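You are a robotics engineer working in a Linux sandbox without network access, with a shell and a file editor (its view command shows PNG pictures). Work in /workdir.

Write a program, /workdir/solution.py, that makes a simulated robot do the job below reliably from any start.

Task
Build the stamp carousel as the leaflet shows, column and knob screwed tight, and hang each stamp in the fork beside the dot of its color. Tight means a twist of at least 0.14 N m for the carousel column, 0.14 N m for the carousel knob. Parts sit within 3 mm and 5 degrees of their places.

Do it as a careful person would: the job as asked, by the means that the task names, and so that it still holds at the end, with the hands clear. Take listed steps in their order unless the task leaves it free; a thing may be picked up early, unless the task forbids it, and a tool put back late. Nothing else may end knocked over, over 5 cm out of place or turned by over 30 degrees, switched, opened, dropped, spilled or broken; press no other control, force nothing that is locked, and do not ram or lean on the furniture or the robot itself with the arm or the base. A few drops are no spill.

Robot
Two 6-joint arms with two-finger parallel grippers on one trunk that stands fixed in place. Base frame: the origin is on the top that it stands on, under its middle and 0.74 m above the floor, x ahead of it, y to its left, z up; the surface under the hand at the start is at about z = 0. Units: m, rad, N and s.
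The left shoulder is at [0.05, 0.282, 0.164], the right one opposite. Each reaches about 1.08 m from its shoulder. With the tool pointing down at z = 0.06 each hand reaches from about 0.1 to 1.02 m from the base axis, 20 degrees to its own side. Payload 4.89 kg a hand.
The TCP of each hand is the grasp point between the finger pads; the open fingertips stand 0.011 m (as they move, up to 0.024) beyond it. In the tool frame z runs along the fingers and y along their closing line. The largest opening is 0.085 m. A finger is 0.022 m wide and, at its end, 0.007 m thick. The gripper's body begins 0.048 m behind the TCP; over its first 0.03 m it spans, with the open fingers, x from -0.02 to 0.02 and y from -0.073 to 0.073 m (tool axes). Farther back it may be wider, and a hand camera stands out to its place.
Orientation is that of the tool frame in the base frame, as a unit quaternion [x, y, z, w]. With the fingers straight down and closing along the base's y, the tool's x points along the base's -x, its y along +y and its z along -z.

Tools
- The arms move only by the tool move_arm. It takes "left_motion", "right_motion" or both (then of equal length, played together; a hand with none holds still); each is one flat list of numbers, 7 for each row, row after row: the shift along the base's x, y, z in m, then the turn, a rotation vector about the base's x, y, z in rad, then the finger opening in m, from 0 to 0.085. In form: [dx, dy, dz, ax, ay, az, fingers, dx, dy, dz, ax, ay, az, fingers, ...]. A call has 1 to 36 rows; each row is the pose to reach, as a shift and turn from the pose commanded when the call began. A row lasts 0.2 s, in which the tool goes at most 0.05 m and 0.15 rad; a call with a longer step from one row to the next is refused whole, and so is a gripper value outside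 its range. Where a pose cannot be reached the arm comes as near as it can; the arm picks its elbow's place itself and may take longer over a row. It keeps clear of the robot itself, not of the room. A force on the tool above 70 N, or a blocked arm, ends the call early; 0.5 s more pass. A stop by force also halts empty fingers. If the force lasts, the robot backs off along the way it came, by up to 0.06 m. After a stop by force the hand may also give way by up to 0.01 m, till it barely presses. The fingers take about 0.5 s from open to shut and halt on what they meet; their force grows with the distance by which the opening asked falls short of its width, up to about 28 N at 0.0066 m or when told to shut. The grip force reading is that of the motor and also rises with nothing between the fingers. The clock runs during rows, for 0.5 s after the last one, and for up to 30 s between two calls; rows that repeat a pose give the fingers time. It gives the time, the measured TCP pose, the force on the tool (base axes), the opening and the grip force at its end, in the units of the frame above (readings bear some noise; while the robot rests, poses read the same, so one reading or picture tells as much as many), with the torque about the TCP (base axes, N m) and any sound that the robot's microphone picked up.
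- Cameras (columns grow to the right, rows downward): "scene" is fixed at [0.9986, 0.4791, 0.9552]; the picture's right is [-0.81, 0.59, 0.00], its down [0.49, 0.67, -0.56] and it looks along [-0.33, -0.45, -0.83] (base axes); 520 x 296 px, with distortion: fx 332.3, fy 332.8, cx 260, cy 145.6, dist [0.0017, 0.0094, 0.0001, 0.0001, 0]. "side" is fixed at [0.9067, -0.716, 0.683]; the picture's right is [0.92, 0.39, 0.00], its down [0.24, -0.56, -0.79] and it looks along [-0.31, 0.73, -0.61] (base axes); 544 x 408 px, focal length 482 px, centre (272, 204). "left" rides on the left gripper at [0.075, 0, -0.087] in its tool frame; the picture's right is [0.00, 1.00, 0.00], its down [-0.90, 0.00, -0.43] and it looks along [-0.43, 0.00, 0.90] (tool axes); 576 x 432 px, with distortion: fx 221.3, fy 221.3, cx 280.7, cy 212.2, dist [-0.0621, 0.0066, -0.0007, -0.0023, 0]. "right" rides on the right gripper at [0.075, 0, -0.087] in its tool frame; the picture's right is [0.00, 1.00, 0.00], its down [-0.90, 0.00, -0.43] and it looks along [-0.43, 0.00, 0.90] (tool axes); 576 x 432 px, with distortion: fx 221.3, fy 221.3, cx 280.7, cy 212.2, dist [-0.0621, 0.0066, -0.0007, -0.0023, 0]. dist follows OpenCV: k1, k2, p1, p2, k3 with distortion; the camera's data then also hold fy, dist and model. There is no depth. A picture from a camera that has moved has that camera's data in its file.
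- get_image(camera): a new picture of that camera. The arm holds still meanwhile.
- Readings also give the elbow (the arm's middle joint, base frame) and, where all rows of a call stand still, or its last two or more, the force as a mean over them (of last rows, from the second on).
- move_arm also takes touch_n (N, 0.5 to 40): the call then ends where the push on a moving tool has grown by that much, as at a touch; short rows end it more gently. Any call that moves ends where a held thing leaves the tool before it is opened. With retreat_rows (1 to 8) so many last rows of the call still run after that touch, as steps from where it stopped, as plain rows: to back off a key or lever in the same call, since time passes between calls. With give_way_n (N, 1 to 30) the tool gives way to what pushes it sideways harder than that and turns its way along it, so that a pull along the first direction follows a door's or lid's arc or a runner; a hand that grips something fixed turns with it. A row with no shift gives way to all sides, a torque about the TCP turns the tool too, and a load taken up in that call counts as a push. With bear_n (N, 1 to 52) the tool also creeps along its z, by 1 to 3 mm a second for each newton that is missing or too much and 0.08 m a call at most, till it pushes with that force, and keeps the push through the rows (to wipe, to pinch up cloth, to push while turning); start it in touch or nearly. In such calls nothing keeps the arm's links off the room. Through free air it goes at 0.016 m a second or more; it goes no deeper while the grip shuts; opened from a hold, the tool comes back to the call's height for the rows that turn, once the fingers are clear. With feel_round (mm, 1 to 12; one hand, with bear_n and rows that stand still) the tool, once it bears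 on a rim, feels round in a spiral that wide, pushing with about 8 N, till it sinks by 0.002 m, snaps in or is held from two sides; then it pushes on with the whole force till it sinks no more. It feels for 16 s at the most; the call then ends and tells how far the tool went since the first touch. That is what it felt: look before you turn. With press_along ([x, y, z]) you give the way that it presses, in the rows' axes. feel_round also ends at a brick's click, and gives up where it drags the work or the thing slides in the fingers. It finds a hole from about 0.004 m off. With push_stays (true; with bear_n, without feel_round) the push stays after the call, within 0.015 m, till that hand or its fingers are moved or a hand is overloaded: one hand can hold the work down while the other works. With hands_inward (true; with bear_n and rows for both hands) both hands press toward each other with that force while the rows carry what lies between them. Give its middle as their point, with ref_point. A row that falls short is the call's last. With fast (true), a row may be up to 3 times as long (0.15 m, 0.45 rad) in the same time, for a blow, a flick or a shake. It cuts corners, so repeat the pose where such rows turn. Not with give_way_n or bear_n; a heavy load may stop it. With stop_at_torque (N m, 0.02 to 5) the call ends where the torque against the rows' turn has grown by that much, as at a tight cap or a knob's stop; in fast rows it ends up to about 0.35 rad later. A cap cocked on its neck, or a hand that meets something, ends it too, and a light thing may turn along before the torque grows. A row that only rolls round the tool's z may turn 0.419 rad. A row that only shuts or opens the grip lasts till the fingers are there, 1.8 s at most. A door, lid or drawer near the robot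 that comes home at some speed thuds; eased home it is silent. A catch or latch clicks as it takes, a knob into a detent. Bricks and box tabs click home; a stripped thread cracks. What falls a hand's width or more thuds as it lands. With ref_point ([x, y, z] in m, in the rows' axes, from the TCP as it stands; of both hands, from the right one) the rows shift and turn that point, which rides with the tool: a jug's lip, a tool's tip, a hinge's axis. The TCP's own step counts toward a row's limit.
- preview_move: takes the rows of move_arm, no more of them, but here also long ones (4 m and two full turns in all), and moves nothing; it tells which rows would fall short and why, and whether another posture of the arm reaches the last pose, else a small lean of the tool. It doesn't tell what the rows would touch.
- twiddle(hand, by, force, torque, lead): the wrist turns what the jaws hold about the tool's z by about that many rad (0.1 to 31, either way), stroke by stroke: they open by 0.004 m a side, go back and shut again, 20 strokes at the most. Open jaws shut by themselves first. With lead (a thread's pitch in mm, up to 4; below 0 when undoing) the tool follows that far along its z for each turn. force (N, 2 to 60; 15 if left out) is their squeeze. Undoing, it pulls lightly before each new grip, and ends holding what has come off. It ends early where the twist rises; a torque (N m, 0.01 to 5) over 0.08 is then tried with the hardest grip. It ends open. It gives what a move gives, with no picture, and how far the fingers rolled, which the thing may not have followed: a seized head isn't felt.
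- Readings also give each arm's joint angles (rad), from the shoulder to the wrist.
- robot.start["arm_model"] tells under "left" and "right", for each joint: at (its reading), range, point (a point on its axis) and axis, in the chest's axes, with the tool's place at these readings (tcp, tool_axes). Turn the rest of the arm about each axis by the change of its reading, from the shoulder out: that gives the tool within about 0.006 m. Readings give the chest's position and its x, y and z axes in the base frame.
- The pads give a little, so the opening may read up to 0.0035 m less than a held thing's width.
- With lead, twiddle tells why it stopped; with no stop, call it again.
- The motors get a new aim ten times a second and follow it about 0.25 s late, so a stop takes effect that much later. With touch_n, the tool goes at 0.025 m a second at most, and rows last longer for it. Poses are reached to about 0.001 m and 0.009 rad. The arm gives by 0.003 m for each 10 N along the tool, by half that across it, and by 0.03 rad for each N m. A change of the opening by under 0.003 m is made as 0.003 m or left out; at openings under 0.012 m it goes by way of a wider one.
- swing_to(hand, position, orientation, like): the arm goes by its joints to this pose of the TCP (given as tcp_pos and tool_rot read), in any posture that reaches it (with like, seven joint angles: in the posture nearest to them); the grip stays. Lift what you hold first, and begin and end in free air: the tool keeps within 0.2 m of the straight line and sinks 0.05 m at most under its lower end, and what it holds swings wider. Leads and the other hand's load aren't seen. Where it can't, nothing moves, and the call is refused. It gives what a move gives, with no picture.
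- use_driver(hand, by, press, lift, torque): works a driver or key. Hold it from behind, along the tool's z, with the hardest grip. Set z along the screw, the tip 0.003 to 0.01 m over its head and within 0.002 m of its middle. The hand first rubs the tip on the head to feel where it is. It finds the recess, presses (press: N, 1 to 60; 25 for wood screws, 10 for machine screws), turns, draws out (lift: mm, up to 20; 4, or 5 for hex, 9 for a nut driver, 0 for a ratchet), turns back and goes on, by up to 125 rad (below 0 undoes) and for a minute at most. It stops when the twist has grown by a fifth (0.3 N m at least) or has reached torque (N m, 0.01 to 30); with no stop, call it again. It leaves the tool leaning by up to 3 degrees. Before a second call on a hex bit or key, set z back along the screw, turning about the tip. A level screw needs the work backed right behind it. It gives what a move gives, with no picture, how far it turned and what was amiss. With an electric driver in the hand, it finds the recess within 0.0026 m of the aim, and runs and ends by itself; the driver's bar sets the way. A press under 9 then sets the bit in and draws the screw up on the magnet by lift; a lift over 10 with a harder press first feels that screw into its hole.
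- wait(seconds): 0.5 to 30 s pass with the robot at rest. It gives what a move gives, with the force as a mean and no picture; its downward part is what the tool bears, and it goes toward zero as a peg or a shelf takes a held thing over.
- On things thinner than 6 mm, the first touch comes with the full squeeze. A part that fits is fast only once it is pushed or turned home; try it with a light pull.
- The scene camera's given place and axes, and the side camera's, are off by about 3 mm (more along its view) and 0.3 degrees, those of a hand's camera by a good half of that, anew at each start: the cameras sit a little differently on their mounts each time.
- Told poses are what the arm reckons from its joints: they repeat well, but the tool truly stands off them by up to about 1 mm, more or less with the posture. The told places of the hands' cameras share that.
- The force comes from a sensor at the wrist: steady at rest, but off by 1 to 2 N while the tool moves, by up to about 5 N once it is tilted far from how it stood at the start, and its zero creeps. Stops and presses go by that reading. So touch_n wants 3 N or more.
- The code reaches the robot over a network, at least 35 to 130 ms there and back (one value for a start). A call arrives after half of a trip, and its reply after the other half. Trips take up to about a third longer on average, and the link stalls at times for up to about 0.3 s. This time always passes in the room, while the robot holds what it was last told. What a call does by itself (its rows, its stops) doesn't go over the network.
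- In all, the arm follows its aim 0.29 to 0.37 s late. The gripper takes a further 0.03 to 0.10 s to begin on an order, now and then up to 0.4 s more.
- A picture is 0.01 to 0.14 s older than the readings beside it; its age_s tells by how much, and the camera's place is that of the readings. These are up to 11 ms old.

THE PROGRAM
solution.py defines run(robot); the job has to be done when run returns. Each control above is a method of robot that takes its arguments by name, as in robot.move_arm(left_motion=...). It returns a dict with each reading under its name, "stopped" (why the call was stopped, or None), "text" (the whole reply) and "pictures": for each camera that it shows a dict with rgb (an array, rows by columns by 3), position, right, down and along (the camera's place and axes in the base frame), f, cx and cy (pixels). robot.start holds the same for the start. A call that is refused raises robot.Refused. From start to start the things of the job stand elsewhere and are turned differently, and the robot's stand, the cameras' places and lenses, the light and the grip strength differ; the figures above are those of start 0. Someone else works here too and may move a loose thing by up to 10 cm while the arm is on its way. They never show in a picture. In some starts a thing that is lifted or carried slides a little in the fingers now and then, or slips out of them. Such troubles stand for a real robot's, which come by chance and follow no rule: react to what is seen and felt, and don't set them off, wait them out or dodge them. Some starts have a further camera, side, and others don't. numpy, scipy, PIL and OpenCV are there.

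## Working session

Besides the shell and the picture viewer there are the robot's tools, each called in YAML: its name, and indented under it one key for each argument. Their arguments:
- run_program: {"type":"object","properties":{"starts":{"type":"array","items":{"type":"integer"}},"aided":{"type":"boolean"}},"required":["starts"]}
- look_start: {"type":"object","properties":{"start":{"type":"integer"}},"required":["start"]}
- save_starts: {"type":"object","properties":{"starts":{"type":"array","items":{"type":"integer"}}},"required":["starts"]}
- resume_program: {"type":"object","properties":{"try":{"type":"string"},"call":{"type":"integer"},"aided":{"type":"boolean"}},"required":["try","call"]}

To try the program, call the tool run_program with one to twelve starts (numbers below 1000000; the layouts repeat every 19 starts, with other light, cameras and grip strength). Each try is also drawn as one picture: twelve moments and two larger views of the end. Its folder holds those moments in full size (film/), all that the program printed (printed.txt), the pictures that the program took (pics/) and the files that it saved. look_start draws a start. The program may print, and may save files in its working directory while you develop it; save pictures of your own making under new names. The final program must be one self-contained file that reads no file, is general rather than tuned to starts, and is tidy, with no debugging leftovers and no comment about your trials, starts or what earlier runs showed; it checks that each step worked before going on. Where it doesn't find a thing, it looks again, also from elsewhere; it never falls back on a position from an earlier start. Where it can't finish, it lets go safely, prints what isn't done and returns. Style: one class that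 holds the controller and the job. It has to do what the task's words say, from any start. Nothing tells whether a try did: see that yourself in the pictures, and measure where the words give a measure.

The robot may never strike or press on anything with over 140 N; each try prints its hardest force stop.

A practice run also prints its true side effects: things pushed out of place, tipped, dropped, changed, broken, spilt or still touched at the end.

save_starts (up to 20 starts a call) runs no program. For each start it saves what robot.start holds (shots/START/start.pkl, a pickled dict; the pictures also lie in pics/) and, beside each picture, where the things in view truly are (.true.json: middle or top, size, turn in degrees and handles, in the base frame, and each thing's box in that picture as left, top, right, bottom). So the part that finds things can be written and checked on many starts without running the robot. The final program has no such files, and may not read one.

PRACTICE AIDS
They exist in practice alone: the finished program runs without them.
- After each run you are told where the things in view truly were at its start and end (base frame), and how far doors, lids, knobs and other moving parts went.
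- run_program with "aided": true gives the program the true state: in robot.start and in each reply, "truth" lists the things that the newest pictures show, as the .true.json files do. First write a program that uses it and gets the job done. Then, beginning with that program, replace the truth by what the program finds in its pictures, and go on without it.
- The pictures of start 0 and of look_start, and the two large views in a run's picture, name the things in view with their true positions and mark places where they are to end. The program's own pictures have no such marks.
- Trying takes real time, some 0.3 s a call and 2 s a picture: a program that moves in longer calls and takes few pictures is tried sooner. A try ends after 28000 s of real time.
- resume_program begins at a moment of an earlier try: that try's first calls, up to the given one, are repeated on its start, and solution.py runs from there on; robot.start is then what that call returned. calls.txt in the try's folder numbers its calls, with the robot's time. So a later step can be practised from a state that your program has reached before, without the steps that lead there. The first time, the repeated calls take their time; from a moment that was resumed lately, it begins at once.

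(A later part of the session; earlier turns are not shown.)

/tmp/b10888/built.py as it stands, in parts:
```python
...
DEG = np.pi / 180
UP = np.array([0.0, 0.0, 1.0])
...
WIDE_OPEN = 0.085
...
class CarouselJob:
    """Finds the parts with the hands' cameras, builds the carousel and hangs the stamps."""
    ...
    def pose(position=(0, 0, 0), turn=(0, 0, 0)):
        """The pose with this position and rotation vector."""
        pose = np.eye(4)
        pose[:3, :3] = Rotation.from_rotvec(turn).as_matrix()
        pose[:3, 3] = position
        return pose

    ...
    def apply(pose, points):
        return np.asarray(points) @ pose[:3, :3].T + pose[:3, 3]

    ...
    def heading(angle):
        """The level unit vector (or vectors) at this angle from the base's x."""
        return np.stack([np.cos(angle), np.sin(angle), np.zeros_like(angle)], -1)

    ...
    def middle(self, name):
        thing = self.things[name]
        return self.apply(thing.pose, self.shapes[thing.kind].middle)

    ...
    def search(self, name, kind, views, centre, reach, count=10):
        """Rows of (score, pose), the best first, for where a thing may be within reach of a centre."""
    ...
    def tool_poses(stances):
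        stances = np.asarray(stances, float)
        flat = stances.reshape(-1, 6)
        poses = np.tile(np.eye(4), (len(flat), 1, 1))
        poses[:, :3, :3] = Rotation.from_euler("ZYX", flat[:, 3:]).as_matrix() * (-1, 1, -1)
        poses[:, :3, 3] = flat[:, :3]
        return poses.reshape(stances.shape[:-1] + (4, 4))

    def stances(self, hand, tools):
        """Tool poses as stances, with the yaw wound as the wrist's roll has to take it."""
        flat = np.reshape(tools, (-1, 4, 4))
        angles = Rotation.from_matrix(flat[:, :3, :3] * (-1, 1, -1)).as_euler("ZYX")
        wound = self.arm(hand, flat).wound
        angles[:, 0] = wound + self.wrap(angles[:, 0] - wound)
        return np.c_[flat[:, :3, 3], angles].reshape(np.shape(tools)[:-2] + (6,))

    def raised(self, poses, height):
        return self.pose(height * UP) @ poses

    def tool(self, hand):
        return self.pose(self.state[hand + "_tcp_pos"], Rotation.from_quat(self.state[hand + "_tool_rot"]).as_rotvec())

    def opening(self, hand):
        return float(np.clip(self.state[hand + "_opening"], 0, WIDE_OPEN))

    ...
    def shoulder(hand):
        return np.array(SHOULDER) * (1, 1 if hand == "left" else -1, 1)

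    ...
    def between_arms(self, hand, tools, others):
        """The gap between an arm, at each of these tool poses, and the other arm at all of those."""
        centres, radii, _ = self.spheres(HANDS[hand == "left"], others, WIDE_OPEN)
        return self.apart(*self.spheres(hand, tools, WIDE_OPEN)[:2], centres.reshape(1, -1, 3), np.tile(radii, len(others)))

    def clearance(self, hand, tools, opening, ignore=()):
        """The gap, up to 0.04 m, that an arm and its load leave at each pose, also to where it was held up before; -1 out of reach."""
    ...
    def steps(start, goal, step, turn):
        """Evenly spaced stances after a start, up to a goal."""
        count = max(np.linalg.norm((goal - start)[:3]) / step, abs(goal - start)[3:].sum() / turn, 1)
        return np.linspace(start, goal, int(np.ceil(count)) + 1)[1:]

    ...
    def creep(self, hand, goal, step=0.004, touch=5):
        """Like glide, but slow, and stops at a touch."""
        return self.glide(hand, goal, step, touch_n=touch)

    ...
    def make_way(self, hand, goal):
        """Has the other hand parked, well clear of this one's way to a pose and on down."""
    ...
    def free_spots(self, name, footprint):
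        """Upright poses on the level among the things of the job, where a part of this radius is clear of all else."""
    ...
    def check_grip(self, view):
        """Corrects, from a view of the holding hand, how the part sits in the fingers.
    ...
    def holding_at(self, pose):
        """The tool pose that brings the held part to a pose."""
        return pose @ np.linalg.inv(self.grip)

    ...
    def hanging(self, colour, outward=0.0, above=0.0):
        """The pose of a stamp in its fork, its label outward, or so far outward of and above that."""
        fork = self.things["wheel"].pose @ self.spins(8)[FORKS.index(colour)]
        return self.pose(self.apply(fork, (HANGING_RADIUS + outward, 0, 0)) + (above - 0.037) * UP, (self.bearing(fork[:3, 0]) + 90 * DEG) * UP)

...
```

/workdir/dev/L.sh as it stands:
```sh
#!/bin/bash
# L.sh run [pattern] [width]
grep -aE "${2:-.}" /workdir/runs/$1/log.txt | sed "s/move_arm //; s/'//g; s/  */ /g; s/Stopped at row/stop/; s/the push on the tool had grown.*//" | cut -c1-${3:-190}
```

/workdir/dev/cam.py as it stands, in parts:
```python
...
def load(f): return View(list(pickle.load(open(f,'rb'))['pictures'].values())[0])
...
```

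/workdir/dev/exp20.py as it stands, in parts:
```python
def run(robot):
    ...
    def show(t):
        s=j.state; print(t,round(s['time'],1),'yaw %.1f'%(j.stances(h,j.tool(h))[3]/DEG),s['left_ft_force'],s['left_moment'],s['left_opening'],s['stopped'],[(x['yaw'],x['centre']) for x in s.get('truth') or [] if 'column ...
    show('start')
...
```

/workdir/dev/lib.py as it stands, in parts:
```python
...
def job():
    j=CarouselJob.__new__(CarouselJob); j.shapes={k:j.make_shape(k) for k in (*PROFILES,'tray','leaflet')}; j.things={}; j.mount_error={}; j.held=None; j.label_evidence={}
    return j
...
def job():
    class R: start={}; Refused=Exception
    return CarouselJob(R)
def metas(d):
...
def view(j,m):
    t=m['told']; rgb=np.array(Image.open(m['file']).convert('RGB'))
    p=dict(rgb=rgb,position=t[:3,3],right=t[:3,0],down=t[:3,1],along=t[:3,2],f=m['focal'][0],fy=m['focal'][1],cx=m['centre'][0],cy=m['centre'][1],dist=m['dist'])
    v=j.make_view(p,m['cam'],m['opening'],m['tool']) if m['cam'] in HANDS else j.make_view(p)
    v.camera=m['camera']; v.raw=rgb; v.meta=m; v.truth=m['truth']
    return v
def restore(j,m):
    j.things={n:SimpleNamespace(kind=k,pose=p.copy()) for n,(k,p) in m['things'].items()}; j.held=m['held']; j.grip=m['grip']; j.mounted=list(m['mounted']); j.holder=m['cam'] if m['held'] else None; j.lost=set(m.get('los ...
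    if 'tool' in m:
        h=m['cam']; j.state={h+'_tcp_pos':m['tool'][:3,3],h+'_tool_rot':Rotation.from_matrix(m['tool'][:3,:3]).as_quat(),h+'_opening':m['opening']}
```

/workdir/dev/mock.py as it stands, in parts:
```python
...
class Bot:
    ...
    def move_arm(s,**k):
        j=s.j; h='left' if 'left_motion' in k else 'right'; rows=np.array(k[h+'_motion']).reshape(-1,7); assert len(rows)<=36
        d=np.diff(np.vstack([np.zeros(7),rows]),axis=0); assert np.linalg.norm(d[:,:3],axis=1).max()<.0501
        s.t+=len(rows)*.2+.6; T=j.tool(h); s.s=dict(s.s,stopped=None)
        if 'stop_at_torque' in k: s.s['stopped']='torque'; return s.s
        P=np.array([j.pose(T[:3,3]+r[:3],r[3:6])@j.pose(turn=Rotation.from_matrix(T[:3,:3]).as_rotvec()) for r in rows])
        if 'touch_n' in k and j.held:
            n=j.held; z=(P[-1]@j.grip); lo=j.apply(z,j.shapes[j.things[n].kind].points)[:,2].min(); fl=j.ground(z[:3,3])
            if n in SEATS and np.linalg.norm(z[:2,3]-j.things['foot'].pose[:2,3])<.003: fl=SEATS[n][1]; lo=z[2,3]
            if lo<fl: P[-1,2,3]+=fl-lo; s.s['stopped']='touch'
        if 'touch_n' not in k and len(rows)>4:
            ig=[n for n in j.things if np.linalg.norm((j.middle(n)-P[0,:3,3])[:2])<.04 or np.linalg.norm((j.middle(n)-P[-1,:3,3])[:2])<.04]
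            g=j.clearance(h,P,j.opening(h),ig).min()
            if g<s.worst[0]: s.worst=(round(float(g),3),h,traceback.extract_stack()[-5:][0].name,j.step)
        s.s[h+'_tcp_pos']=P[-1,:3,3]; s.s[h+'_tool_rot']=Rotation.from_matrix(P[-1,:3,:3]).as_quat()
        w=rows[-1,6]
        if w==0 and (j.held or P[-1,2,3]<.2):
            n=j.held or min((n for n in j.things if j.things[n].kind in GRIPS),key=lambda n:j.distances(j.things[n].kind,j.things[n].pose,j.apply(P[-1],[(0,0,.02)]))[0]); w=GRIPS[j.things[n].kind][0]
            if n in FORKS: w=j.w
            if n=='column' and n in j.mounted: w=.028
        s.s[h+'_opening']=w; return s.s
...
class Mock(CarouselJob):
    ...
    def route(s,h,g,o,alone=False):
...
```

View /workdir/runs/036_start146/film.png

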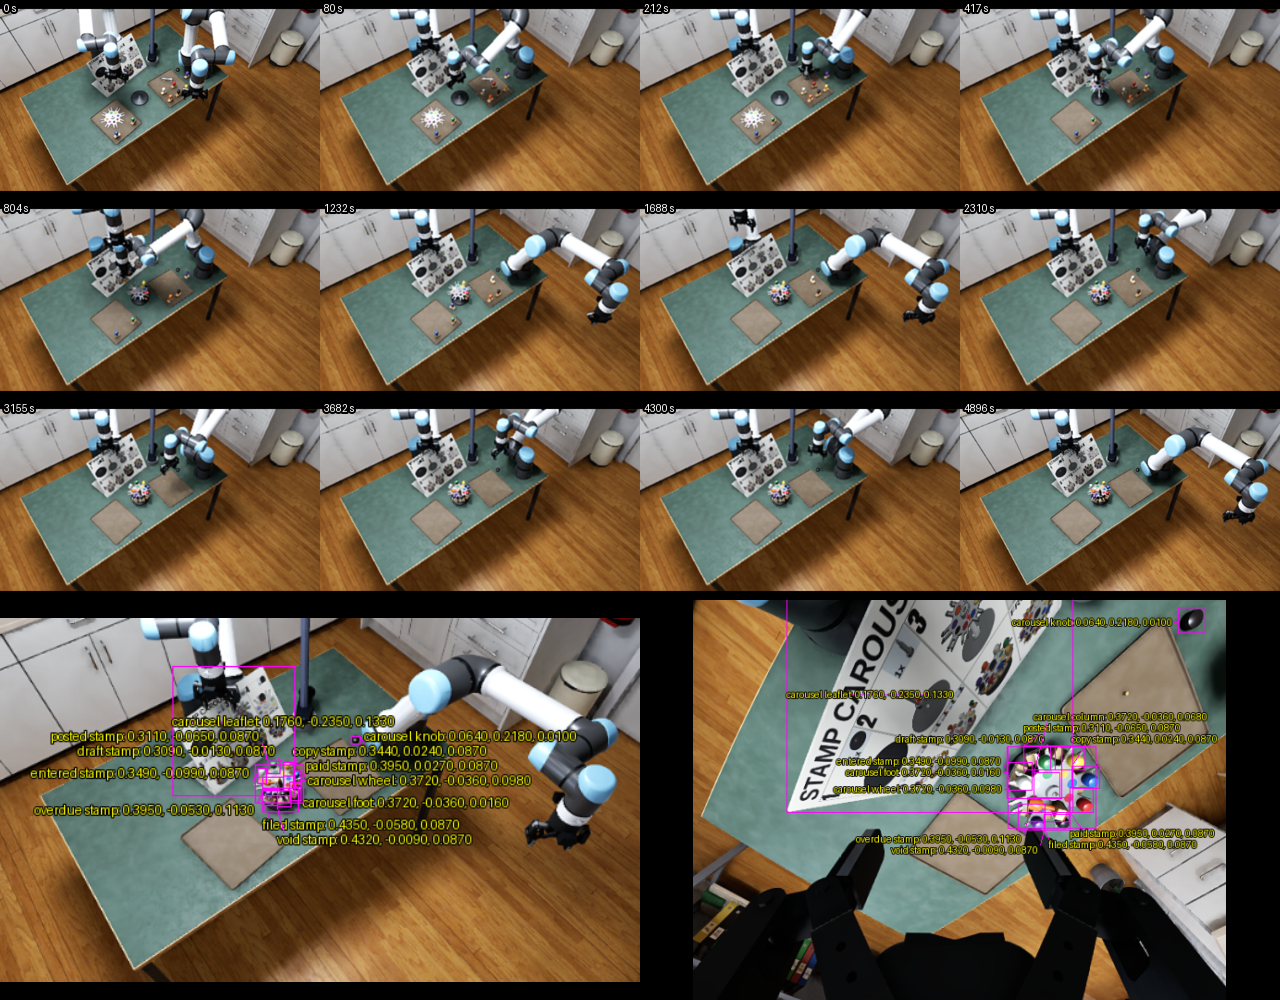

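```bash
cd /workdir/dev; sed -n 70,120p mock.py; cat > t53.py <<'E'
from mock import *
M=metas('036_start146')
b=Bot(pickle.load(open(f'/workdir/shots/13/start.pkl','rb'))); j=Mock(b); b.j=j; j.log=[]
m=[m for m in M if m['call']<=369][-1]
restore(j,m); j.fingers['left']=0; j.w=.024
def put(h,T): b.s[h+'_tcp_pos']=T[:3,3]; b.s[h+'_tool_rot']=Rotation.from_matrix(T[:3,:3]).as_quat(); j.state=b.s
put('left',m['tool']); b.s['left_opening']=.024
put('right',j.tool_poses((.36,-.42,.55,0,0,0)))
goal=j.holding_at(j.hanging('white',.038,.05))
j.make_way('left',goal); print(j.stances('right',j.tool('right')).round(3),j.parked)
print(j.route('left',goal,.024), j.between_arms('left',np.array([j.tool('left'),goal]),j.tool('right')[None]))
side=-1;hand='right'
for angle in range(-45,61,5):
    tools=j.tool_poses([(*(j.shoulder(hand) * (1, 1, 0) + reach * j.heading(side * angle * DEG) + height * UP), 0, 0, 0) for reach in (0.25,0.3, 0.4, 0.5, 0.6, 0.7) for height in (0.36, 0.55,.7)])
    print(angle,(j.clearance(hand,tools,.085)*1000).astype(int),(j.between_arms(hand,tools,goal[None])*1000).astype(int))
E
python t53.py
```

```text
    def park(s,h,o):
        super().park(h,o); s.log.append('P'+h[0] if h in s.parked else 'NOPARK')
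    def survey(s):
        s.tints={1:1}; s.leaflet_home=s.things['leaflet'].pose if 'leaflet' in s.things else None
        for h in HANDS: s.glide(h,s.raised(s.tool(h),.378-s.tool(h)[2,3]))
        s.robot.worst=(1,'')
        for h in HANDS[::-1]: s.log.append(str(len(s.look_round(h,s.middle('foot'),0,3,.34)+s.look_round(h,s.middle('foot'),45*DEG,4,.24))))
        for n in ('first tray','second tray'): s.log.append(str(len(s.look_round(s.nearest_hand(s.middle(n)),s.middle(n),45*DEG,4,.34))))
if __name__=='__main__':
  K=pickle.load(open('known_all.pkl','rb')) if os.path.exists('known_all.pkl') else {}
  LF=pickle.load(open('/workdir/dev/LF.pkl','rb'))
  for L in map(int,sys.argv[1:]):
    t0=time.time(); b=Bot(pickle.load(open(f'/workdir/shots/{L}/start.pkl','rb'))); j=Mock(b); b.j=j; j.log=[]; T=layout(L)
    for n,t in T.items():
        kind='tray' if 'tray' in n else 'stamp' if n in FORKS else n; pose=tpose(j,t)
        if kind=='column' and t['tilt']>20: pose=j.pose((*t['centre'][:2],0),{0:-67,1:-158,6:27,9:-108,10:-128,12:133,18:91}.get(L,t['yaw'])*DEG*UP)@j.pose((-.048,0,.0185),(0,t['tilt']*DEG,0))
        j.things[{'stamp tray':'first tray','wheel tray':'second tray'}.get(n,n)]=SimpleNamespace(kind=kind,pose=pose)
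    if L in LF: j.things['leaflet']=SimpleNamespace(kind='leaflet',pose=LF[L])
    if L in K: j.things=K[L]
    j.work(); print(L,' '.join(j.log),'| worst',b.worst,f't={b.t:.0f} cpu={time.time()-t0:.0f}',flush=True)
[ 0.272 -0.208  0.36   0.     0.     0.   ] {'right'}
None [ 0.06175468 -0.01018301]
-45 [   12    12    11    23    23 -1000    38    38 -1000    40    29 -1000
    28 -1000 -1000     3 -1000 -1000] [ 38  85 205 -10  52 189 -76  42 128 -22  58  87 -27  95  49  15 -24  15]
-40 [    3     3     3    14    14 -1000    27    26 -1000    28    19 -1000
    18 -1000 -1000    -4 -1000 -1000] [ 36  84 191 -12  50 189 -51  36 118 -35  77  77  14  94  40  48 -33   7]
-35 [   -3    -3    -4     5     5 -1000    17    17 -1000    18    10 -1000
     9 -1000 -1000   -11 -1000 -1000] [ 37  88 178  -9  56 191 -24  42 109 -25 103  68  63  84  30  61 -44  -3]
-30 [   -9    -9   -11    -2    -2 -1000     8     8 -1000     9     2 -1000
     1 -1000 -1000   -17 -1000 -1000] [ 44  96 167   4  68 180   0  58  96   4 118  58  83  76  22  53 -48  -9]
-25 [  -15   -15   -16    -8    -8 -1000     0     0 -1000     1    -5 -1000
    -5 -1000 -1000   -22 -1000 -1000] [ 57 108 157  25  85 168  31  80  88  40 137  49 104  64  12  42 -52 -20]
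-20 [  -19   -19   -22   -14   -14 -1000    -6    -7 -1000    -6   -11 -1000
   -12 -1000 -1000   -26 -1000 -1000] [ 73 123 150  49 105 159  61 106  83  79 160  45 128  56  11  34 -29 -17]
-15 [  -22   -22   -26   -18   -18 -1000   -12   -13 -1000   -12   -17 -1000
   -17 -1000 -1000   -31 -1000 -1000] [ 91 140 144  75 126 151  92 134  83 118 162  49 127  54  20  34  -1  -1]
-10 [  -24   -24   -29   -21   -21 -1000   -17   -18 -1000   -18   -22 -1000
   -22 -1000 -1000   -34 -1000 -1000] [111 140 140 101 145 145 122 154  88 146 152  59 120  59  36  41  21  22]
-5 [  -26   -26   -32   -23   -23 -1000   -20   -23 -1000   -23   -26 -1000
   -26 -1000 -1000   -36 -1000 -1000] [132 134 134 127 141 141 148 148  96 152 145  73 116  69  54  55  44  43]
0 [  -28   -28   -33   -26   -27 -1000   -24   -27 -1000   -27   -29 -1000
   -30 -1000 -1000   -38 -1000 -1000] [129 129 129 135 135 135 142 142 106 146 140  86 115  82  74  70  68  65]
5 [  -31   -31   -34   -27   -30 -1000   -27   -30 -1000   -30   -32 -1000
   -32 -1000 -1000   -38 -1000 -1000] [127 127 127 130 130 130 138 138 117 142 137 103 118  95  92  86  93  87]
10 [  -37   -34   -34   -30   -32 -1000   -30   -32 -1000   -32   -33 -1000
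   -33 -1000 -1000   -37 -1000 -1000] [126 126 126 127 127 127 132 132 130 136 136 119 124 111 112 104 116 110]
15 [  -42   -36   -32   -33   -33 -1000   -32   -34 -1000   -33   -34 -1000
   -34 -1000 -1000   -35 -1000 -1000] [125 125 125 126 126 126 128 128 128 131 131 131 129 126 130 121 125 128]
20 [  -44   -37   -30   -36   -34 -1000   -34   -34 -1000   -34   -34 -1000
   -33 -1000 -1000   -31 -1000 -1000] [126 126 126 125 125 125 127 127 127 128 128 128 129 129 129 130 128 129]
25 [  -45   -37   -28   -38   -33 -1000   -34   -33 -1000   -33   -32 -1000
   -32 -1000 -1000   -29 -1000 -1000] [109 125 127 126 126 126 125 125 125 127 127 127 127 127 127 128 128 128]
30 [  -46   -36   -24   -38   -32 -1000   -33   -32 -1000   -32   -30 -1000
   -30 -1000 -1000   -27 -1000 -1000] [ 85 112 130 119 127 127 125 125 125 125 125 125 126 126 126 127 127 127]
35 [  -46   -34   -19   -38   -31 -1000   -31   -29 -1000   -30   -27 -1000
   -27 -1000 -1000   -25 -1000 -1000] [ 64 100 135 104 123 129 127 127 127 126 126 126 125 125 125 125 125 125]
40 [  -46   -30   -14   -37   -28 -1000   -29   -26 -1000   -27   -23 -1000
   -23 -1000 -1000   -22 -1000 -1000] [ 43  88 138  89 110 134 128 128 128 127 127 127 127 127 127 126 126 126]
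45 [  -45   -26    -8   -34   -24 -1000   -26   -22 -1000   -23   -19 -1000
   -19 -1000 -1000   -20 -1000 -1000] [ 27  73 143  77  99 141 120 132 132 129 129 129 128 128 128 127 127 127]
50 [  -43   -21     0   -31   -19 -1000   -21   -17 -1000   -18   -13 -1000
   -14 -1000 -1000   -16 -1000 -1000] [ 14  58 149  65  89 150 113 135 138 133 133 133 130 130 130 129 129 129]
55 [  -40   -16     7   -28   -13 -1000   -16   -12 -1000   -12    -7 -1000
    -9 -1000 -1000   -11 -1000 -1000] [  5  47 159  53  81 161 106 137 146 139 139 139 136 136 136 133 133 133]
60 [  -35   -10    15   -24    -6 -1000   -10    -5 -1000    -6     0 -1000
    -2 -1000 -1000    -5 -1000 -1000] [ -3  42 170  36  78 174 103 142 157 148 148 148 143 143 143 140 140 140]
```

```bash
cd /workdir/dev; cat > t53.py <<'E'
from mock import *
M=metas('036_start146')
b=Bot(pickle.load(open(f'/workdir/shots/13/start.pkl','rb'))); j=Mock(b); b.j=j; j.log=[]
m=[m for m in M if m['call']<=369][-1]
restore(j,m); j.fingers['left']=0; j.w=.024
def put(h,T): b.s[h+'_tcp_pos']=T[:3,3]; b.s[h+'_tool_rot']=Rotation.from_matrix(T[:3,:3]).as_quat(); j.state=b.s
put('left',m['tool']); b.s['left_opening']=.024
put('right',j.tool_poses((.272,-.208,.55,0,0,0)))
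goal=j.holding_at(j.hanging('white',.038,.05))
hand='left'
corners = j.route(hand, goal, j.opening(hand), alone=True)
corners = j.stances(hand, [j.tool(hand), *corners, j.raised(goal, -0.1)])
way = j.tool_poses(np.vstack([corners[0], *(j.steps(a, b, 0.1, 1) for a, b in zip(corners, corners[1:]))]))
print(j.stances(hand,way).round(2))
hand='right'; side=-1; s=j
opts=[(angle,reach,height) for angle in range(-45, 31, 5) for reach in (0.3, 0.4, 0.5, 0.6, 0.7) for height in (0.36, 0.55)]
tools = s.tool_poses([(*(s.shoulder(hand) * (1, 1, 0) + reach * s.heading(side * angle * DEG) + height * UP), 0, 0, 0) for angle,reach,height in opts])
distance = np.minimum(s.between_arms(hand, tools, way), 0.2); c=s.clearance(hand, tools, WIDE_OPEN)
merit = distance + 0.05 * side * tools[:, 1, 3] - 0.2 * tools[:, 2, 3] + 30 * np.minimum(c, 0.012)
for i in np.argsort(-merit)[:12]: print(opts[i],distance[i].round(3),c[i].round(3),merit[i].round(3),j.route('right',tools[i],.085) is not None)
E
python t53.py
```

```text
[[ 0.48 -0.19  0.11 -1.56  0.01  0.  ]
 [ 0.48 -0.19  0.19 -1.56  0.01  0.  ]
 [ 0.41 -0.16  0.2  -1.74  0.01  0.  ]
 [ 0.34 -0.13  0.21 -1.92  0.01  0.  ]
 [ 0.34 -0.13  0.17 -1.92  0.01  0.  ]
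 [ 0.34 -0.13  0.07 -1.92  0.01  0.  ]]
(-45, 0.3, 0.36) -0.01 0.024 0.288 True
(-40, 0.3, 0.36) -0.012 0.014 0.287 True
(-45, 0.3, 0.55) 0.023 0.024 0.284 True
(-40, 0.3, 0.55) 0.021 0.014 0.282 True
(-45, 0.5, 0.55) 0.02 0.03 0.274 True
(-45, 0.4, 0.55) 0.01 0.039 0.267 True
(-35, 0.4, 0.55) 0.006 0.017 0.266 True
(-40, 0.5, 0.55) 0.011 0.02 0.266 True
(-40, 0.4, 0.55) 0.001 0.027 0.259 True
(-35, 0.4, 0.36) -0.059 0.018 0.238 False
(-35, 0.5, 0.36) -0.062 0.019 0.232 False
(-35, 0.5, 0.55) 0.013 0.011 0.232 True
```

```bash
cd /workdir; cat src/20_vision*; grep -n "def ground" -A12 src/10_shapes.py; grep -n "def upright" -A4 src/10_shapes.py
```

```text
    # ------------------------------------------------------------------ pictures

    def make_view(self, picture, hand=None, opening=0.0, tool=None):
        """A picture made ready for measuring: its camera, its edges and what the fingers hide."""
        left, _, right = np.linalg.svd(np.array([picture["right"], picture["down"], picture["along"]], float).T)
        told = self.pose(picture["position"])
        told[:3, :3] = left @ right
        rgb = picture["rgb"].astype(np.float32)
        image = np.log(cv2.GaussianBlur(rgb, (0, 0), 0.7) + 25) @ OPPONENTS
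        view = SimpleNamespace(
            hand=hand, told=told, camera=told @ self.mount_error.get(hand, np.eye(4)), rgb=rgb, image=image,
            focal=np.array([picture["f"], picture.get("fy", picture["f"])]), centre=np.array([picture["cx"], picture["cy"]]),
            dist=np.zeros(5) if picture.get("dist") is None else picture["dist"],
            edges=self.edge_field(image), free=np.zeros(rgb.shape[:2], np.uint8))
        view.free[3:-3, 3:-3] = 1
        if hand:
            for piece in self.hand_outlines(opening):
                pixels, _ = self.project(view, self.apply(tool, piece))
                cv2.fillConvexPoly(view.free, cv2.convexHull(np.round(pixels).astype(np.int32)), 0)
            view.free = cv2.erode(view.free, np.ones((5, 5), np.uint8))
        return view

    def photograph(self, camera):
        picture = self.robot.get_image(camera=camera)["pictures"][camera]
        if camera in HANDS:
            return self.make_view(picture, camera, self.opening(camera), self.tool(camera))
        return self.make_view(picture)

    def hand_outlines(self, opening):
        """Convex pieces, in the tool frame, that cover what a hand's camera sees of the hand."""
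        inner, tip = opening / 2, self.fingertip(opening)
        pad = [(inner, tip), (inner + 0.008, tip), (inner + 0.011, tip - 0.037), (inner, tip - 0.037)]
        links = [(inner, tip - 0.037), (inner + 0.01, tip - 0.032), (inner + 0.031, tip - 0.052), (0.066, -0.075), (0.005, -0.075)]
        palm = [(0, -0.06), (0.04, -0.06), (0.04, -0.08), (0, -0.08)]
        return [[(x, side * y, z) for y, z in outline for x in (-width, width)]
                for outline, width in ((pad, 0.0115), (links, 0.014), (palm, 0.025)) for side in (-1, 1)]

    @staticmethod
    def edge_field(image):
        """The squared colour gradient at each pixel, as a vector at twice its angle."""
        along_x, along_y = (cv2.Scharr(image, cv2.CV_32F, *order, scale=1 / 32) for order in ((1, 0), (0, 1)))
        return np.dstack([(along_x ** 2 - along_y ** 2).sum(-1), 2 * (along_x * along_y).sum(-1)])

    def doubled(self, directions):
        """Unit vectors at twice the angles of these directions."""
        return self.heading(2 * self.bearing(directions))[..., :2].astype(np.float32)

    @staticmethod
    def sample(image, pixels, method=cv2.INTER_LINEAR):
        pixels = np.asarray(pixels, np.float32)
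        values = cv2.remap(image, pixels.reshape(len(pixels), -1, 2), None, method, borderMode=cv2.BORDER_REPLICATE)
        return values.reshape(pixels.shape[:-1] + image.shape[2:])

    @staticmethod
    def project(view, points):
        """The pixels and depths of points."""
        local = (points - view.camera[:3, 3]) @ view.camera[:3, :3]
        depth = np.maximum(local[..., 2], 1e-3)
        x, y = np.clip(local[..., 0] / depth, -3, 3), np.clip(local[..., 1] / depth, -3, 3)
        k1, k2, p1, p2, k3 = view.dist
        square = x * x + y * y
        limited = np.minimum(square, 4)
        gain = 1 + limited * (k1 + limited * (k2 + limited * k3))
        bent = np.stack([x * gain + 2 * p1 * x * y + p2 * (square + 2 * x * x),
                         y * gain + 2 * p2 * x * y + p1 * (square + 2 * y * y)], -1)
        return bent * view.focal + view.centre, depth

    def in_sight(self, view, points, name):
        """Which points of the named thing neither the hand nor another thing hides in a view."""
        eye = view.camera[:3, 3]
        seen = self.sample(view.free, self.project(view, points)[0], cv2.INTER_NEAREST) > 0
        for other, thing in self.things.items():
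            if other == name or thing.kind == "tray" or not seen.any():
                continue
            pose = thing.pose
            shape = self.shapes[thing.kind]
            offset = np.cross(self.unit(points - eye), self.apply(pose, shape.middle) - eye)
            near = seen & (np.linalg.norm(offset, axis=1) < shape.radius + 0.003)
            if near.any():
                seen[near] = ~self.hides(thing.kind, pose, points[near], eye, 0.001)
        return seen

    def outline(self, kind, pose, eye):
        """The points and tangents of those edges of a thing that show from an eye."""
        shape = self.shapes[kind]
        towards = self.unit((eye - pose[:3, 3]) @ pose[:3, :3] - shape.points)
        facing = np.einsum("nfi,ni->nf", shape.normals, towards)
        front = facing > 0
        shows = (front[:, 0] != front[:, 1]) | (shape.creases & (facing.min(1) > 0.1))
        shows &= abs((shape.tangents * towards).sum(1)) < 0.96
        points, tangents = self.apply(pose, shape.points[shows]), shape.tangents[shows] @ pose[:3, :3].T
        clear = ~self.hides(kind, pose, points, eye, -0.0007) if len(points) else []
        return points[clear], tangents[clear]

    # ------------------------------------------------------------------ fitting shapes to edges

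    def match_edges(self, view, name, kind, pose, reach):
        """Pairs a thing's outline with the picture's edges up to `reach` pixels away.

        Gives, for each point of the outline, how its pixel moves across the edge as the point
        moves, how many pixels off the edge lies, how clear the edge is, and the pixels to a metre.
        """
        eye = view.camera[:3, 3]
        points, tangents = self.outline(kind, pose, eye)
        seen = self.in_sight(view, points, name) if len(points) else np.zeros(0, bool)
        if seen.sum() < 6:
            return None
        points, tangents = points[seen], tangents[seen]
        across = self.unit(np.cross(tangents, points - eye))
        pixels, depth = self.project(view, points)
        normals = self.unit(self.project(view, points + 1e-4 * tangents)[0] - pixels)[:, ::-1] * (-1, 1)
        gain = ((self.project(view, points + 1e-4 * across)[0] - pixels) * normals).sum(1) / 1e-4
        steps = np.arange(-np.ceil(reach) - 1, np.ceil(reach) + 1.1, 0.5)
        field = self.sample(view.edges, pixels[:, None] + steps[:, None] * normals[:, None], cv2.INTER_CUBIC)
        strength = np.sqrt(np.maximum(np.einsum("nsi,ni->ns", field, self.doubled(normals)), 0))
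        before, here, after = strength[:, :-2], strength[:, 1:-1], strength[:, 2:]
        clarity = here ** 2 / (here ** 2 + FAINT_EDGE ** 2) * ((here >= before) & (here > after))
        offsets = steps[1:-1] + np.clip(0.25 * (after - before) / (2 * here - before - after + 1e-9), -0.5, 0.5)
        best = np.arange(len(points)), (clarity * np.exp(-(offsets / reach) ** 2)).argmax(1)
        return SimpleNamespace(points=points, slopes=across * gain[:, None], offsets=offsets[best],
                               clarity=clarity[best], scale=view.focal[0] / depth)

    @staticmethod
    def robust_step(rows, offsets, weights, prior, pull, tolerance):
        """A least-squares step that gives little heed to stray edges, under a prior."""
        step = np.zeros(rows.shape[1])
        for _ in range(4):
            heed = weights / (1 + ((offsets - rows @ step) / tolerance) ** 2)
            step = np.linalg.solve(rows.T * heed @ rows + prior, rows.T @ (heed * offsets) + prior @ pull)
        return step

    def fit(self, name, kind, guess, views, spread, reach=0.004, axes=np.eye(3)):
        """The pose near a guess that fits the views best, and how well it does (0 to 1).

        `spread` tells how far the guess may be off: along and about each of the axes.
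        """
        pose, moved = guess, np.zeros(6)
        scaled = np.kron(np.eye(2), axes) / spread
        prior = scaled @ scaled.T
        middle = self.shapes[kind].middle
        for shrink in (1, 0.7, 0.5, 0.35, 0.25, 0.15, 0.15):
            pivot = self.apply(pose, middle)
            matches = []
            for view in views:
                pixels = np.clip(shrink * reach * view.focal[0] / np.linalg.norm(pivot - view.camera[:3, 3]), 1.5, 14)
                match = self.match_edges(view, name, kind, pose, pixels)
                if match:
                    match.tolerance = np.full(len(match.points), pixels / 2.5)
                    matches.append(match)
            if not matches:
                return guess, 0.0
            points, slopes, offsets, clarity, tolerance, scale = (
                np.concatenate([getattr(match, key) for match in matches])
                for key in ("points", "slopes", "offsets", "clarity", "tolerance", "scale"))
            rows = np.c_[slopes, np.cross(points - pivot, slopes)]
            step = self.robust_step(rows, offsets, clarity ** 2, prior, -moved, tolerance)
            moved += step
            pose = self.pose(pivot + step[:3], step[3:]) @ self.pose(-pivot) @ pose
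        agreement = clarity * np.exp(-((offsets - rows @ step) / (0.8 + 0.0006 * scale)) ** 2)
        return pose, float(np.average(agreement, weights=scale))

    def edge_map(self, name, views, grid, height, cell):
        """The edges of all views as they would lie in a level plane, but for those of other known things."""
        points = np.dstack([grid, np.full(grid.shape[:2], height)]).astype(np.float32)
        total, weights = 0, 0.05
        for view in views:
            pixels, depth = self.project(view, points)
            above = view.camera[2, 3] - height
            image = cv2.GaussianBlur(view.image, (0, 0), max(0.3, 0.4 * cell * view.focal[0] / max(above, 0.05)))
            field = self.edge_field(self.sample(image, pixels))
            free = cv2.erode(self.sample(view.free, pixels, cv2.INTER_NEAREST), np.ones((3, 3), np.uint8))
            weight = free * (max(above, 0) / np.linalg.norm(points - view.camera[:3, 3], axis=-1)) ** 4
            total = total + field * (weight / (np.linalg.norm(field, axis=-1) + FAINT_EDGE ** 2))[..., None]
            weights = weights + weight
        for other, thing in self.things.items():
            shape = self.shapes[thing.kind]
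            near = np.linalg.norm(points - self.apply(thing.pose, shape.middle), axis=-1) < shape.radius + 0.01
            if other not in (name, self.held) and near.any():
                total[near] *= (self.distances(thing.kind, thing.pose, points[near]) > 0.006)[:, None]
        return (total / weights[..., None]).astype(np.float32)

    def candidates(self, name, kind, rests, views, centre, reach, count):
        """Likely poses of a thing that rests in one of the given ways within reach of a centre."""
        radius = self.shapes[kind].radius
        cell = float(np.clip(radius / 25, min(0.0025, reach / 50), 0.008))
        size, border = 2 * int(reach / cell) + 1, int(2 * radius / cell) + 1
        axis = (np.arange(size + 2 * border) - border - size // 2) * cell
        grid = np.dstack(np.meshgrid(axis + centre[0], axis + centre[1]))
        maps, scores = {}, np.zeros((len(rests), size, size), np.float32)
        for score, rest in zip(scores, rests):
            points, tangents = self.outline(kind, rest, 3 * UP)
            spaced = np.unique(np.round(points[:, :2] / 0.004), axis=0, return_index=True)[1]
            chosen = np.random.default_rng(0).permutation(spaced)[:90]
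            for point, probe in zip(points[chosen], self.doubled(tangents[chosen]) / len(chosen)):
                level = round(point[2] / 0.004)
                if level not in maps:
                    maps[level] = self.edge_map(name, views, grid, level * 0.004, cell)
                column, row = np.round(point[:2] / cell).astype(int) + border
                score -= maps[level][row:row + size, column:column + size] @ probe
        best = scores.max(0)
        rows, columns = np.nonzero(best >= cv2.dilate(best, np.ones((7, 7), np.uint8)))
        order = np.argsort(-best[rows, columns])[:count]
        return [self.pose((*grid[row + border, column + border], 0)) @ rests[scores[:, row, column].argmax()]
                for row, column in zip(rows[order], columns[order])]

    def calibrate(self, hand, views):
        """Finds how a hand's camera sits on its mount, from views of the foot from all round."""
        foot, error, total = self.things["foot"].pose, np.eye(4), np.zeros(8)
        prior = np.diag(1 / np.array([0.002] * 3 + [0.003] * 3 + [0.02] * 2) ** 2)
        for reach in (7, 5, 3.5, 2.5, 2, 1.5, 1.5):
            rows, offsets, weights = [], [], []
            for view in views:
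                view.camera = view.told @ error
                match = self.match_edges(view, "foot", "foot", foot, reach)
                if match:
                    axes, eye = view.camera[:3, :3], view.camera[:3, 3]
                    rows.append(np.c_[-match.slopes @ axes, -np.cross(match.points - eye, match.slopes) @ axes, match.slopes[:, :2]])
                    offsets.append(match.offsets)
                    weights.append(match.clarity ** 2)
            step = self.robust_step(np.vstack(rows), np.concatenate(offsets), np.concatenate(weights), prior, -total, reach / 2.5)
            total += step
            error, foot = error @ self.pose(step[:3], step[3:6]), self.pose((*step[6:], 0)) @ foot
        self.mount_error[hand], self.things["foot"].pose = error, foot
146:    def ground(self, point):
147-        """The height of the table or tray under a point."""
148-        trays = [thing.pose for thing in self.things.values() if thing.kind == "tray"]
149-        inside = [(abs((point[:2] - tray[:2, 3]) @ tray[:2, :2]) < self.shapes["tray"].extent[:2]).all() for tray in trays]
150-        return TRAY_FLOOR if any(inside) else 0.0
151-
152-    def in_solids(self, kind, pose, points):
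153-        """These points in the frame of each solid of a thing."""
154-        shape = self.shapes[kind]
155-        local = (points - pose[:3, 3]) @ pose[:3, :3]
156-        return np.einsum("nki,kij->nkj", local[:, None] - shape.centres, shape.turns)
157-
158-    def distances(self, kind, pose, points):
143:    def upright(self, name):
144-        return self.things[name].pose[2, 2] > np.cos(15 * DEG)
145-
146-    def ground(self, point):
147-        """The height of the table or tray under a point."""
```

```bash
cd /workdir; dev/L.sh 036_start144 . 230 | awk -F'[][ ]' '$2>=960 && $2<=1010' | head -50
```

```text
[970 2323] track wheel True 8 0.72 mv0.0 wheel d=(0.4,0.7,z0.1) yaw-0.2 tilt0.2/0
[970 2323] track red True 8 0.69 [0.51 0.37] mv3.3 red d=(-0.0,-1.5,0.1) yaw178.9 tilt71.5/68
[970 2323] AMISS red out -9.5 side -4.4 up -66.7 yaw 174.0 tilt 71.5 TRUE out -7.1 side -5.0 z 0.022 yaw -5.0 tilt 68
[970 2323] track yellow True 8 0.82 mv1.7 yellow d=(1.4,0.1,z0.9) yaw-0.5 tilt0.6/0
[970 2323] HANGS yellow out -0.2 side 0.7 up 0.9 yaw -0.4 tilt 0.6 TRUE out 1.0 side -0.2 z 0.087 yaw 0.0 tilt 0
[970 2323] track white True 8 0.73 mv0.5 white d=(0.6,1.4,z0.8) yaw-0.5 tilt0.5/0
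[970 2323] HANGS white out -0.8 side 0.3 up 0.9 yaw -0.3 tilt 0.5 TRUE out 0.0 side -0.2 z 0.087 yaw 0.0 tilt 0
[970 2323] track purple True 8 0.81 mv0.9 purple d=(0.3,0.6,z0.3) yaw0.0 tilt0.2/0
[970 2323] HANGS purple out -0.3 side -0.1 up 0.2 yaw 0.2 tilt 0.2 TRUE out 0.0 side -0.2 z 0.087 yaw 0.0 tilt 0
[970 2323] track blue True 8 0.73 mv0.9 blue d=(1.1,0.7,z-0.4) yaw-0.4 tilt0.5/0
[970 2323] HANGS blue out -0.3 side -0.0 up -0.6 yaw -1.3 tilt 0.5 TRUE out 0.5 side 0.3 z 0.087 yaw -1.0 tilt 0
[970 2323] track green True 8 0.81 mv1.7 green d=(1.0,0.5,z0.6) yaw-0.4 tilt0.2/0
[970 2323] HANGS green out 0.0 side -0.4 up 0.7 yaw -0.3 tilt 0.2 TRUE out 0.5 side -1.2 z 0.087 yaw 0.0 tilt 0
[970 2323] track orange True 8 0.81 mv2.2 orange d=(0.5,0.8,z0.9) yaw-0.1 tilt0.2/0
[970 2323] HANGS orange out 0.3 side 0.6 up 0.9 yaw 0.1 tilt 0.2 TRUE out 0.5 side 0.3 z 0.087 yaw 0.0 tilt 0
[970 2323] track black True 8 0.72 mv0.6 black d=(0.3,0.7,z-0.8) yaw-0.7 tilt0.2/0
[970 2323] HANGS black out 0.2 side 0.5 up -1.1 yaw -0.6 tilt 0.2 TRUE out 0.5 side 0.3 z 0.087 yaw 0.0 tilt 0
[976 2341] track red True 2 0.75 [0.34 0.33] mv0.7 red d=(0.2,-0.8,0.2) yaw179.4 tilt70.1/68
[976 2341] take left red [85. 40.] w 0.044 room 0.0043
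[985 2366] l {touch_n: 5} z=0.0366 F [-1.9 2. -0.6] Mz 0.24 w 0.044 | row 9: the force on the tool changed by as much as was asked left 
[986 2370] took True [0.66] 0.044
[986 2370] put_down
[987 2373] SLID red [26.5 0.2 28.5] -> [13.6 0.1 41.2] tilt 108 open 0.044
[990 2379] grip [0.38 0.54] [ 6.8 -1. -9.4] [-0. -9.8 0.4] red d=(0.2,-2.7,23.9) yaw179.9 tilt79.9/108
[990 2379] SETBACK RuntimeError(the spot for the red stamp is taken)
[990 2379] recover
[991 2382] put_down
[991 2382] SETBACK in recover RuntimeError("the left hand doesnt get through")
[991 2382] SETBACK RuntimeError("the left hand doesnt get through")
[991 2382] recover
[992 2386] put_down
[992 2386] SETBACK in recover RuntimeError("the left hand doesnt get through")
[992 2386] SETBACK RuntimeError("the left hand doesnt get through")
[992 2386] recover
[993 2391] put_down
[993 2391] SETBACK in recover RuntimeError("the left hand doesnt get through")
[993 2391] SETBACK RuntimeError("the left hand doesnt get through")
[993 2391] GAVE UP
[993 2391] STEP seat knob
[1000 2409] track knob False 2 0.35 [0.41 0.36] mv0.0 knob d=(-0.4,-1.6,z0.0) tilt0.0/0
[1000 2409] seek knob
[1009 2425] track knob False 4 0.34 [0.34 0.34] mv0.0 knob d=(-0.4,-1.6,z0.0) tilt0.0/0
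```

```bash
cd /workdir/dev; cat > t53.py <<'E'
from mock import *
M=metas('036_start144')
b=Bot(pickle.load(open(f'/workdir/shots/11/start.pkl','rb'))); j=Mock(b); b.j=j; j.log=[]
m=[m for m in M if m['call']<=990][-1]
restore(j,m); j.fingers['left']=0; j.w=.044
def put(h,T): b.s[h+'_tcp_pos']=T[:3,3]; b.s[h+'_tool_rot']=Rotation.from_matrix(T[:3,:3]).as_quat(); j.state=b.s
put('left',m['tool']); b.s['left_opening']=.044
put('right',j.tool_poses((.4,-.7,.36,0,0,0))); j.parked={'right'}
print(j.stances('left',m['tool']).round(3), j.middle('foot'))
j.mount_error=m['mount_error']
CarouselJob.check_grip.__call__
v=view(j,m)
import built
class Real(Mock):
    fit=CarouselJob.fit
j.__class__=Real; CarouselJob.check_grip(j,v); j.__class__=Mock
print(j.things['red'].pose.round(3))
j.taken_from=[x for x in M if x['call']<=980][-1]['things']['red'][1]
s=j; name,hand='red','left'
s.creep(hand, s.raised(s.tool(hand), 0.03), touch=8)
spots = np.array([*s.free_spots(name, np.linalg.norm(s.shapes[s.things[name].kind].points[:, :2], axis=1).max()), s.taken_from])
gaps = s.clearance(hand, s.holding_at(s.raised(spots, 0.02)), s.opening(hand))
winding = abs(s.stances(hand, s.holding_at(spots))[:, 3] - s.stances(hand, s.tool(hand))[3])
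i=np.argmax(np.minimum(gaps, 0.015) - 0.0005 * winding); print(len(spots),i,gaps.round(3),s.stances(hand,s.holding_at(spots[i])).round(2))
E
python t53.py
```

```text
[ 0.61  -0.134  0.071  1.477  0.701 -0.006] [0.48640788 0.05201224 0.01549924]
[[ 0.996 -0.007 -0.091  0.61 ]
 [-0.088  0.177 -0.98  -0.139]
 [ 0.023  0.984  0.175  0.066]
 [ 0.     0.     0.     1.   ]]
65 64 [-1.    -1.    -1.    -1.    -1.    -1.    -1.    -1.    -1.    -1.
 -1.    -1.    -1.    -1.    -1.    -1.    -0.236 -1.    -0.257 -1.
 -1.    -1.    -1.    -1.    -1.    -1.    -1.    -1.    -1.    -1.
 -1.    -1.    -0.246 -1.    -1.    -1.    -1.    -1.    -1.    -1.
 -1.    -1.    -1.    -1.    -1.    -1.    -1.    -1.    -0.208 -0.278
 -0.271 -1.    -1.    -1.    -1.    -1.    -0.241 -1.    -0.251 -1.
 -1.    -1.    -1.    -1.     0.012] [0.49 0.15 0.02 1.52 0.85 0.05]
```

```bash
cd /workdir; dev/L.sh 036_start144 "red|SETBACK|GAVE" 170 | awk -F'[][ ]' '$2<=960' | head -60
```

```text
[143 433] STEP hang red
[150 451] track red True 2 0.72 mv0.0 red d=(0.8,1.1,z0.0) yaw0.8 tilt0.0/0
[150 451] take left red [10. 0.] w 0.024 room 0.0242
[161 475] grip [0.79 0.89] [-0.3 -0.9 0. ] [-0.1 -0.2 0. ] red d=(1.1,1.0,z0.0) yaw0.4 tilt0.4/0
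[162 479] DROP red r=0.104 z=0.135
[163 480] SLID red [ 1.3 0.1 34.6] -> [ 46.6 -1.8 112.3] tilt 69 open 0.0285
[164 482] SETBACK RuntimeError(the red stamp slipped out of the fingers)
[171 495] LIES red r=0.058 z=0.022 tilt=69
[171 495] STEP hang red
[176 505] track red False 2 0.31 [0.41 0.35] mv0.0 red d=(-1.3,46.4,13.5) yaw176.0 tilt0.0/69
[176 505] seek red
[184 521] track red False 4 0.28 [0.44 0.37] mv0.0 red d=(-1.3,46.4,13.5) yaw176.0 tilt0.0/69
[189 533] track red False 2 0.30 [0.41 0.32] mv0.0 red d=(-1.3,46.4,13.5) yaw176.0 tilt0.0/69
[194 545] track red True 2 0.31 [0.5 0.42] mv20.8 red d=(-2.0,25.7,14.2) yaw-178.3 tilt5.0/69
[199 556] track red True 2 0.50 [0.39 0.38] mv3.0 red d=(-4.2,23.7,13.9) yaw-175.5 tilt10.8/69
[199 556] COLOUR red False 1.32 0.07
[208 577] track red True 4 0.72 [0.72 0.3 ] mv0.2 red d=(150.7,180.6,17.5) yaw-89.8 tilt0.0/69
[208 577] COLOUR red False 1.39 0.01
[220 596] track red False 6 0.38 [0.43 0.31] mv0.0 red d=(-4.2,23.7,13.9) yaw-175.5 tilt10.8/69
[220 596] seek red
[228 613] track red False 4 0.36 [0.35 0.34] mv0.0 red d=(-4.2,23.7,13.9) yaw-175.5 tilt10.8/69
[233 626] track red True 2 0.48 [0.55 0.42] mv2.2 red d=(-2.0,23.3,13.5) yaw-178.0 tilt0.0/69
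[245 646] track red False 6 0.38 [0.43 0.38] mv0.0 red d=(-2.0,23.3,13.5) yaw-178.0 tilt0.0/69
[245 646] seek red
[253 662] track red False 4 0.38 [0.35 0.34] mv0.0 red d=(-2.0,23.3,13.5) yaw-178.0 tilt0.0/69
[258 674] track red True 2 0.47 [0.44 0.43] mv0.7 red d=(-2.6,23.0,13.5) yaw-178.5 tilt0.0/69
[258 674] SETBACK RuntimeError("the red stamp cant be made out")
[263 686] LIES red r=0.058 z=0.022 tilt=69
[263 686] STEP hang red
[268 696] track red False 2 0.42 [0.36 0.35] mv0.0 red d=(-2.6,23.0,13.5) yaw-178.5 tilt0.0/69
[268 696] seek red
[276 712] track red False 4 0.38 [0.41 0.34] mv0.0 red d=(-2.6,23.0,13.5) yaw-178.5 tilt0.0/69
[281 724] track red False 2 0.43 [0.58 0.32] mv0.0 red d=(-2.6,23.0,13.5) yaw-178.5 tilt0.0/69
[286 736] track red False 2 0.38 [0.44 0.39] mv0.0 red d=(-2.6,23.0,13.5) yaw-178.5 tilt0.0/69
[291 748] track red False 2 0.43 [0.33 0.3 ] mv0.0 red d=(-2.6,23.0,13.5) yaw-178.5 tilt0.0/69
[297 765] track red False 2 0.27 [0.28 0.27] mv0.0 red d=(-2.6,23.0,13.5) yaw-178.5 tilt0.0/69
[302 776] track red False 2 0.00 [0.23 0.21] mv0.0 red d=(-2.6,23.0,13.5) yaw-178.5 tilt0.0/69
[308 792] track red False 2 0.36 [0.33 0.32] mv0.0 red d=(-2.6,23.0,13.5) yaw-178.5 tilt0.0/69
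[313 803] track red False 2 0.37 [0.45 0.37] mv0.0 red d=(-2.6,23.0,13.5) yaw-178.5 tilt0.0/69
[313 803] SETBACK RuntimeError(the red stamp is nowhere to be seen)
[318 815] LIES red r=0.058 z=0.022 tilt=69
[318 815] STEP hang red
[323 825] track red True 2 0.48 [0.39 0.36] mv3.0 red d=(-0.4,21.0,13.5) yaw-179.9 tilt0.0/69
[323 825] COLOUR red True 0.99 0.42
[328 835] track red True 2 0.47 [0.38 0.38] mv0.1 red d=(-0.4,20.9,13.5) yaw-179.6 tilt0.0/69
[328 835] COLOUR red True 0.92 0.47
[336 852] track red True 4 0.53 [0.38 0.38] mv2.7 red d=(-0.4,21.1,16.2) yaw-179.5 tilt3.8/69
[336 852] COLOUR red False 1.28 0.21
[349 879] track red True 6 0.70 [0.7 0.27] mv0.2 red d=(150.7,180.5,17.5) yaw-89.7 tilt0.0/69
[349 879] COLOUR red False 1.39 0.02
[361 899] track red True 6 0.37 [0.65 0.3 ] mv27.4 red d=(0.9,0.4,-1.7) yaw179.9 tilt79.1/69
[361 899] SETBACK RuntimeError("the red stamp cant be made out")
[361 899] GAVE UP red
[376 935] SETBACK RuntimeError(the yellow stamp slipped out of the fingers)
[382 946] LIES red r=0.058 z=0.022 tilt=69
[528 1309] SETBACK RuntimeError(the white stamp slipped out of the fingers)
[534 1320] LIES red r=0.058 z=0.022 tilt=69
[617 1504] SETBACK RuntimeError(the blue stamp slipped out of the fingers)
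[625 1526] LIES red r=0.058 z=0.022 tilt=68
[745 1808] SETBACK RuntimeError(the green stamp slipped out of the fingers)
```

```bash
cd /workdir/dev; cat > t54.py <<'E'
from lib import *
M=metas('036_start144'); j=job()
truth=np.array([x for x in M if x['call']<=176][-1]['known']['red']['centre']); print(truth)
for end,n in ((176,2),(184,4),(220,6),(245,6),(276,4),(361,6)):
    ms=[m for m in M if m['call']<=end][-n:]; restore(j,ms[-1]); V=[view(j,m) for m in ms]; j.lost.add('red')
    for count in (10,30,60):
        t=time.time(); F=j.search('red','stamp',V,j.middle('red'),.14,count)
        print(end,n,count,[(round(s,2),int(1000*np.linalg.norm(j.apply(p,j.shapes['stamp'].middle)-truth))) for s,p in F[:4]],round(time.time()-t,1))
E
python t54.py
```

```text
[0.487 0.11  0.022]
176 2 10 [] 1.1
176 2 30 [] 1.9
176 2 60 [] 2.9
184 4 10 [] 1.7
184 4 30 [] 3.3
184 4 60 [] 5.3
220 6 10 [(0.63, 2)] 1.9
220 6 30 [(0.63, 2)] 4.1
220 6 60 [(0.63, 2)] 6.5
245 6 10 [] 1.8
245 6 30 [] 3.9
245 6 60 [] 6.7
276 4 10 [] 1.9
276 4 30 [] 3.1
276 4 60 [] 5.0
361 6 10 [(0.66, 1)] 1.8
361 6 30 [(0.66, 1)] 3.8
361 6 60 [(0.66, 1)] 6.7
```

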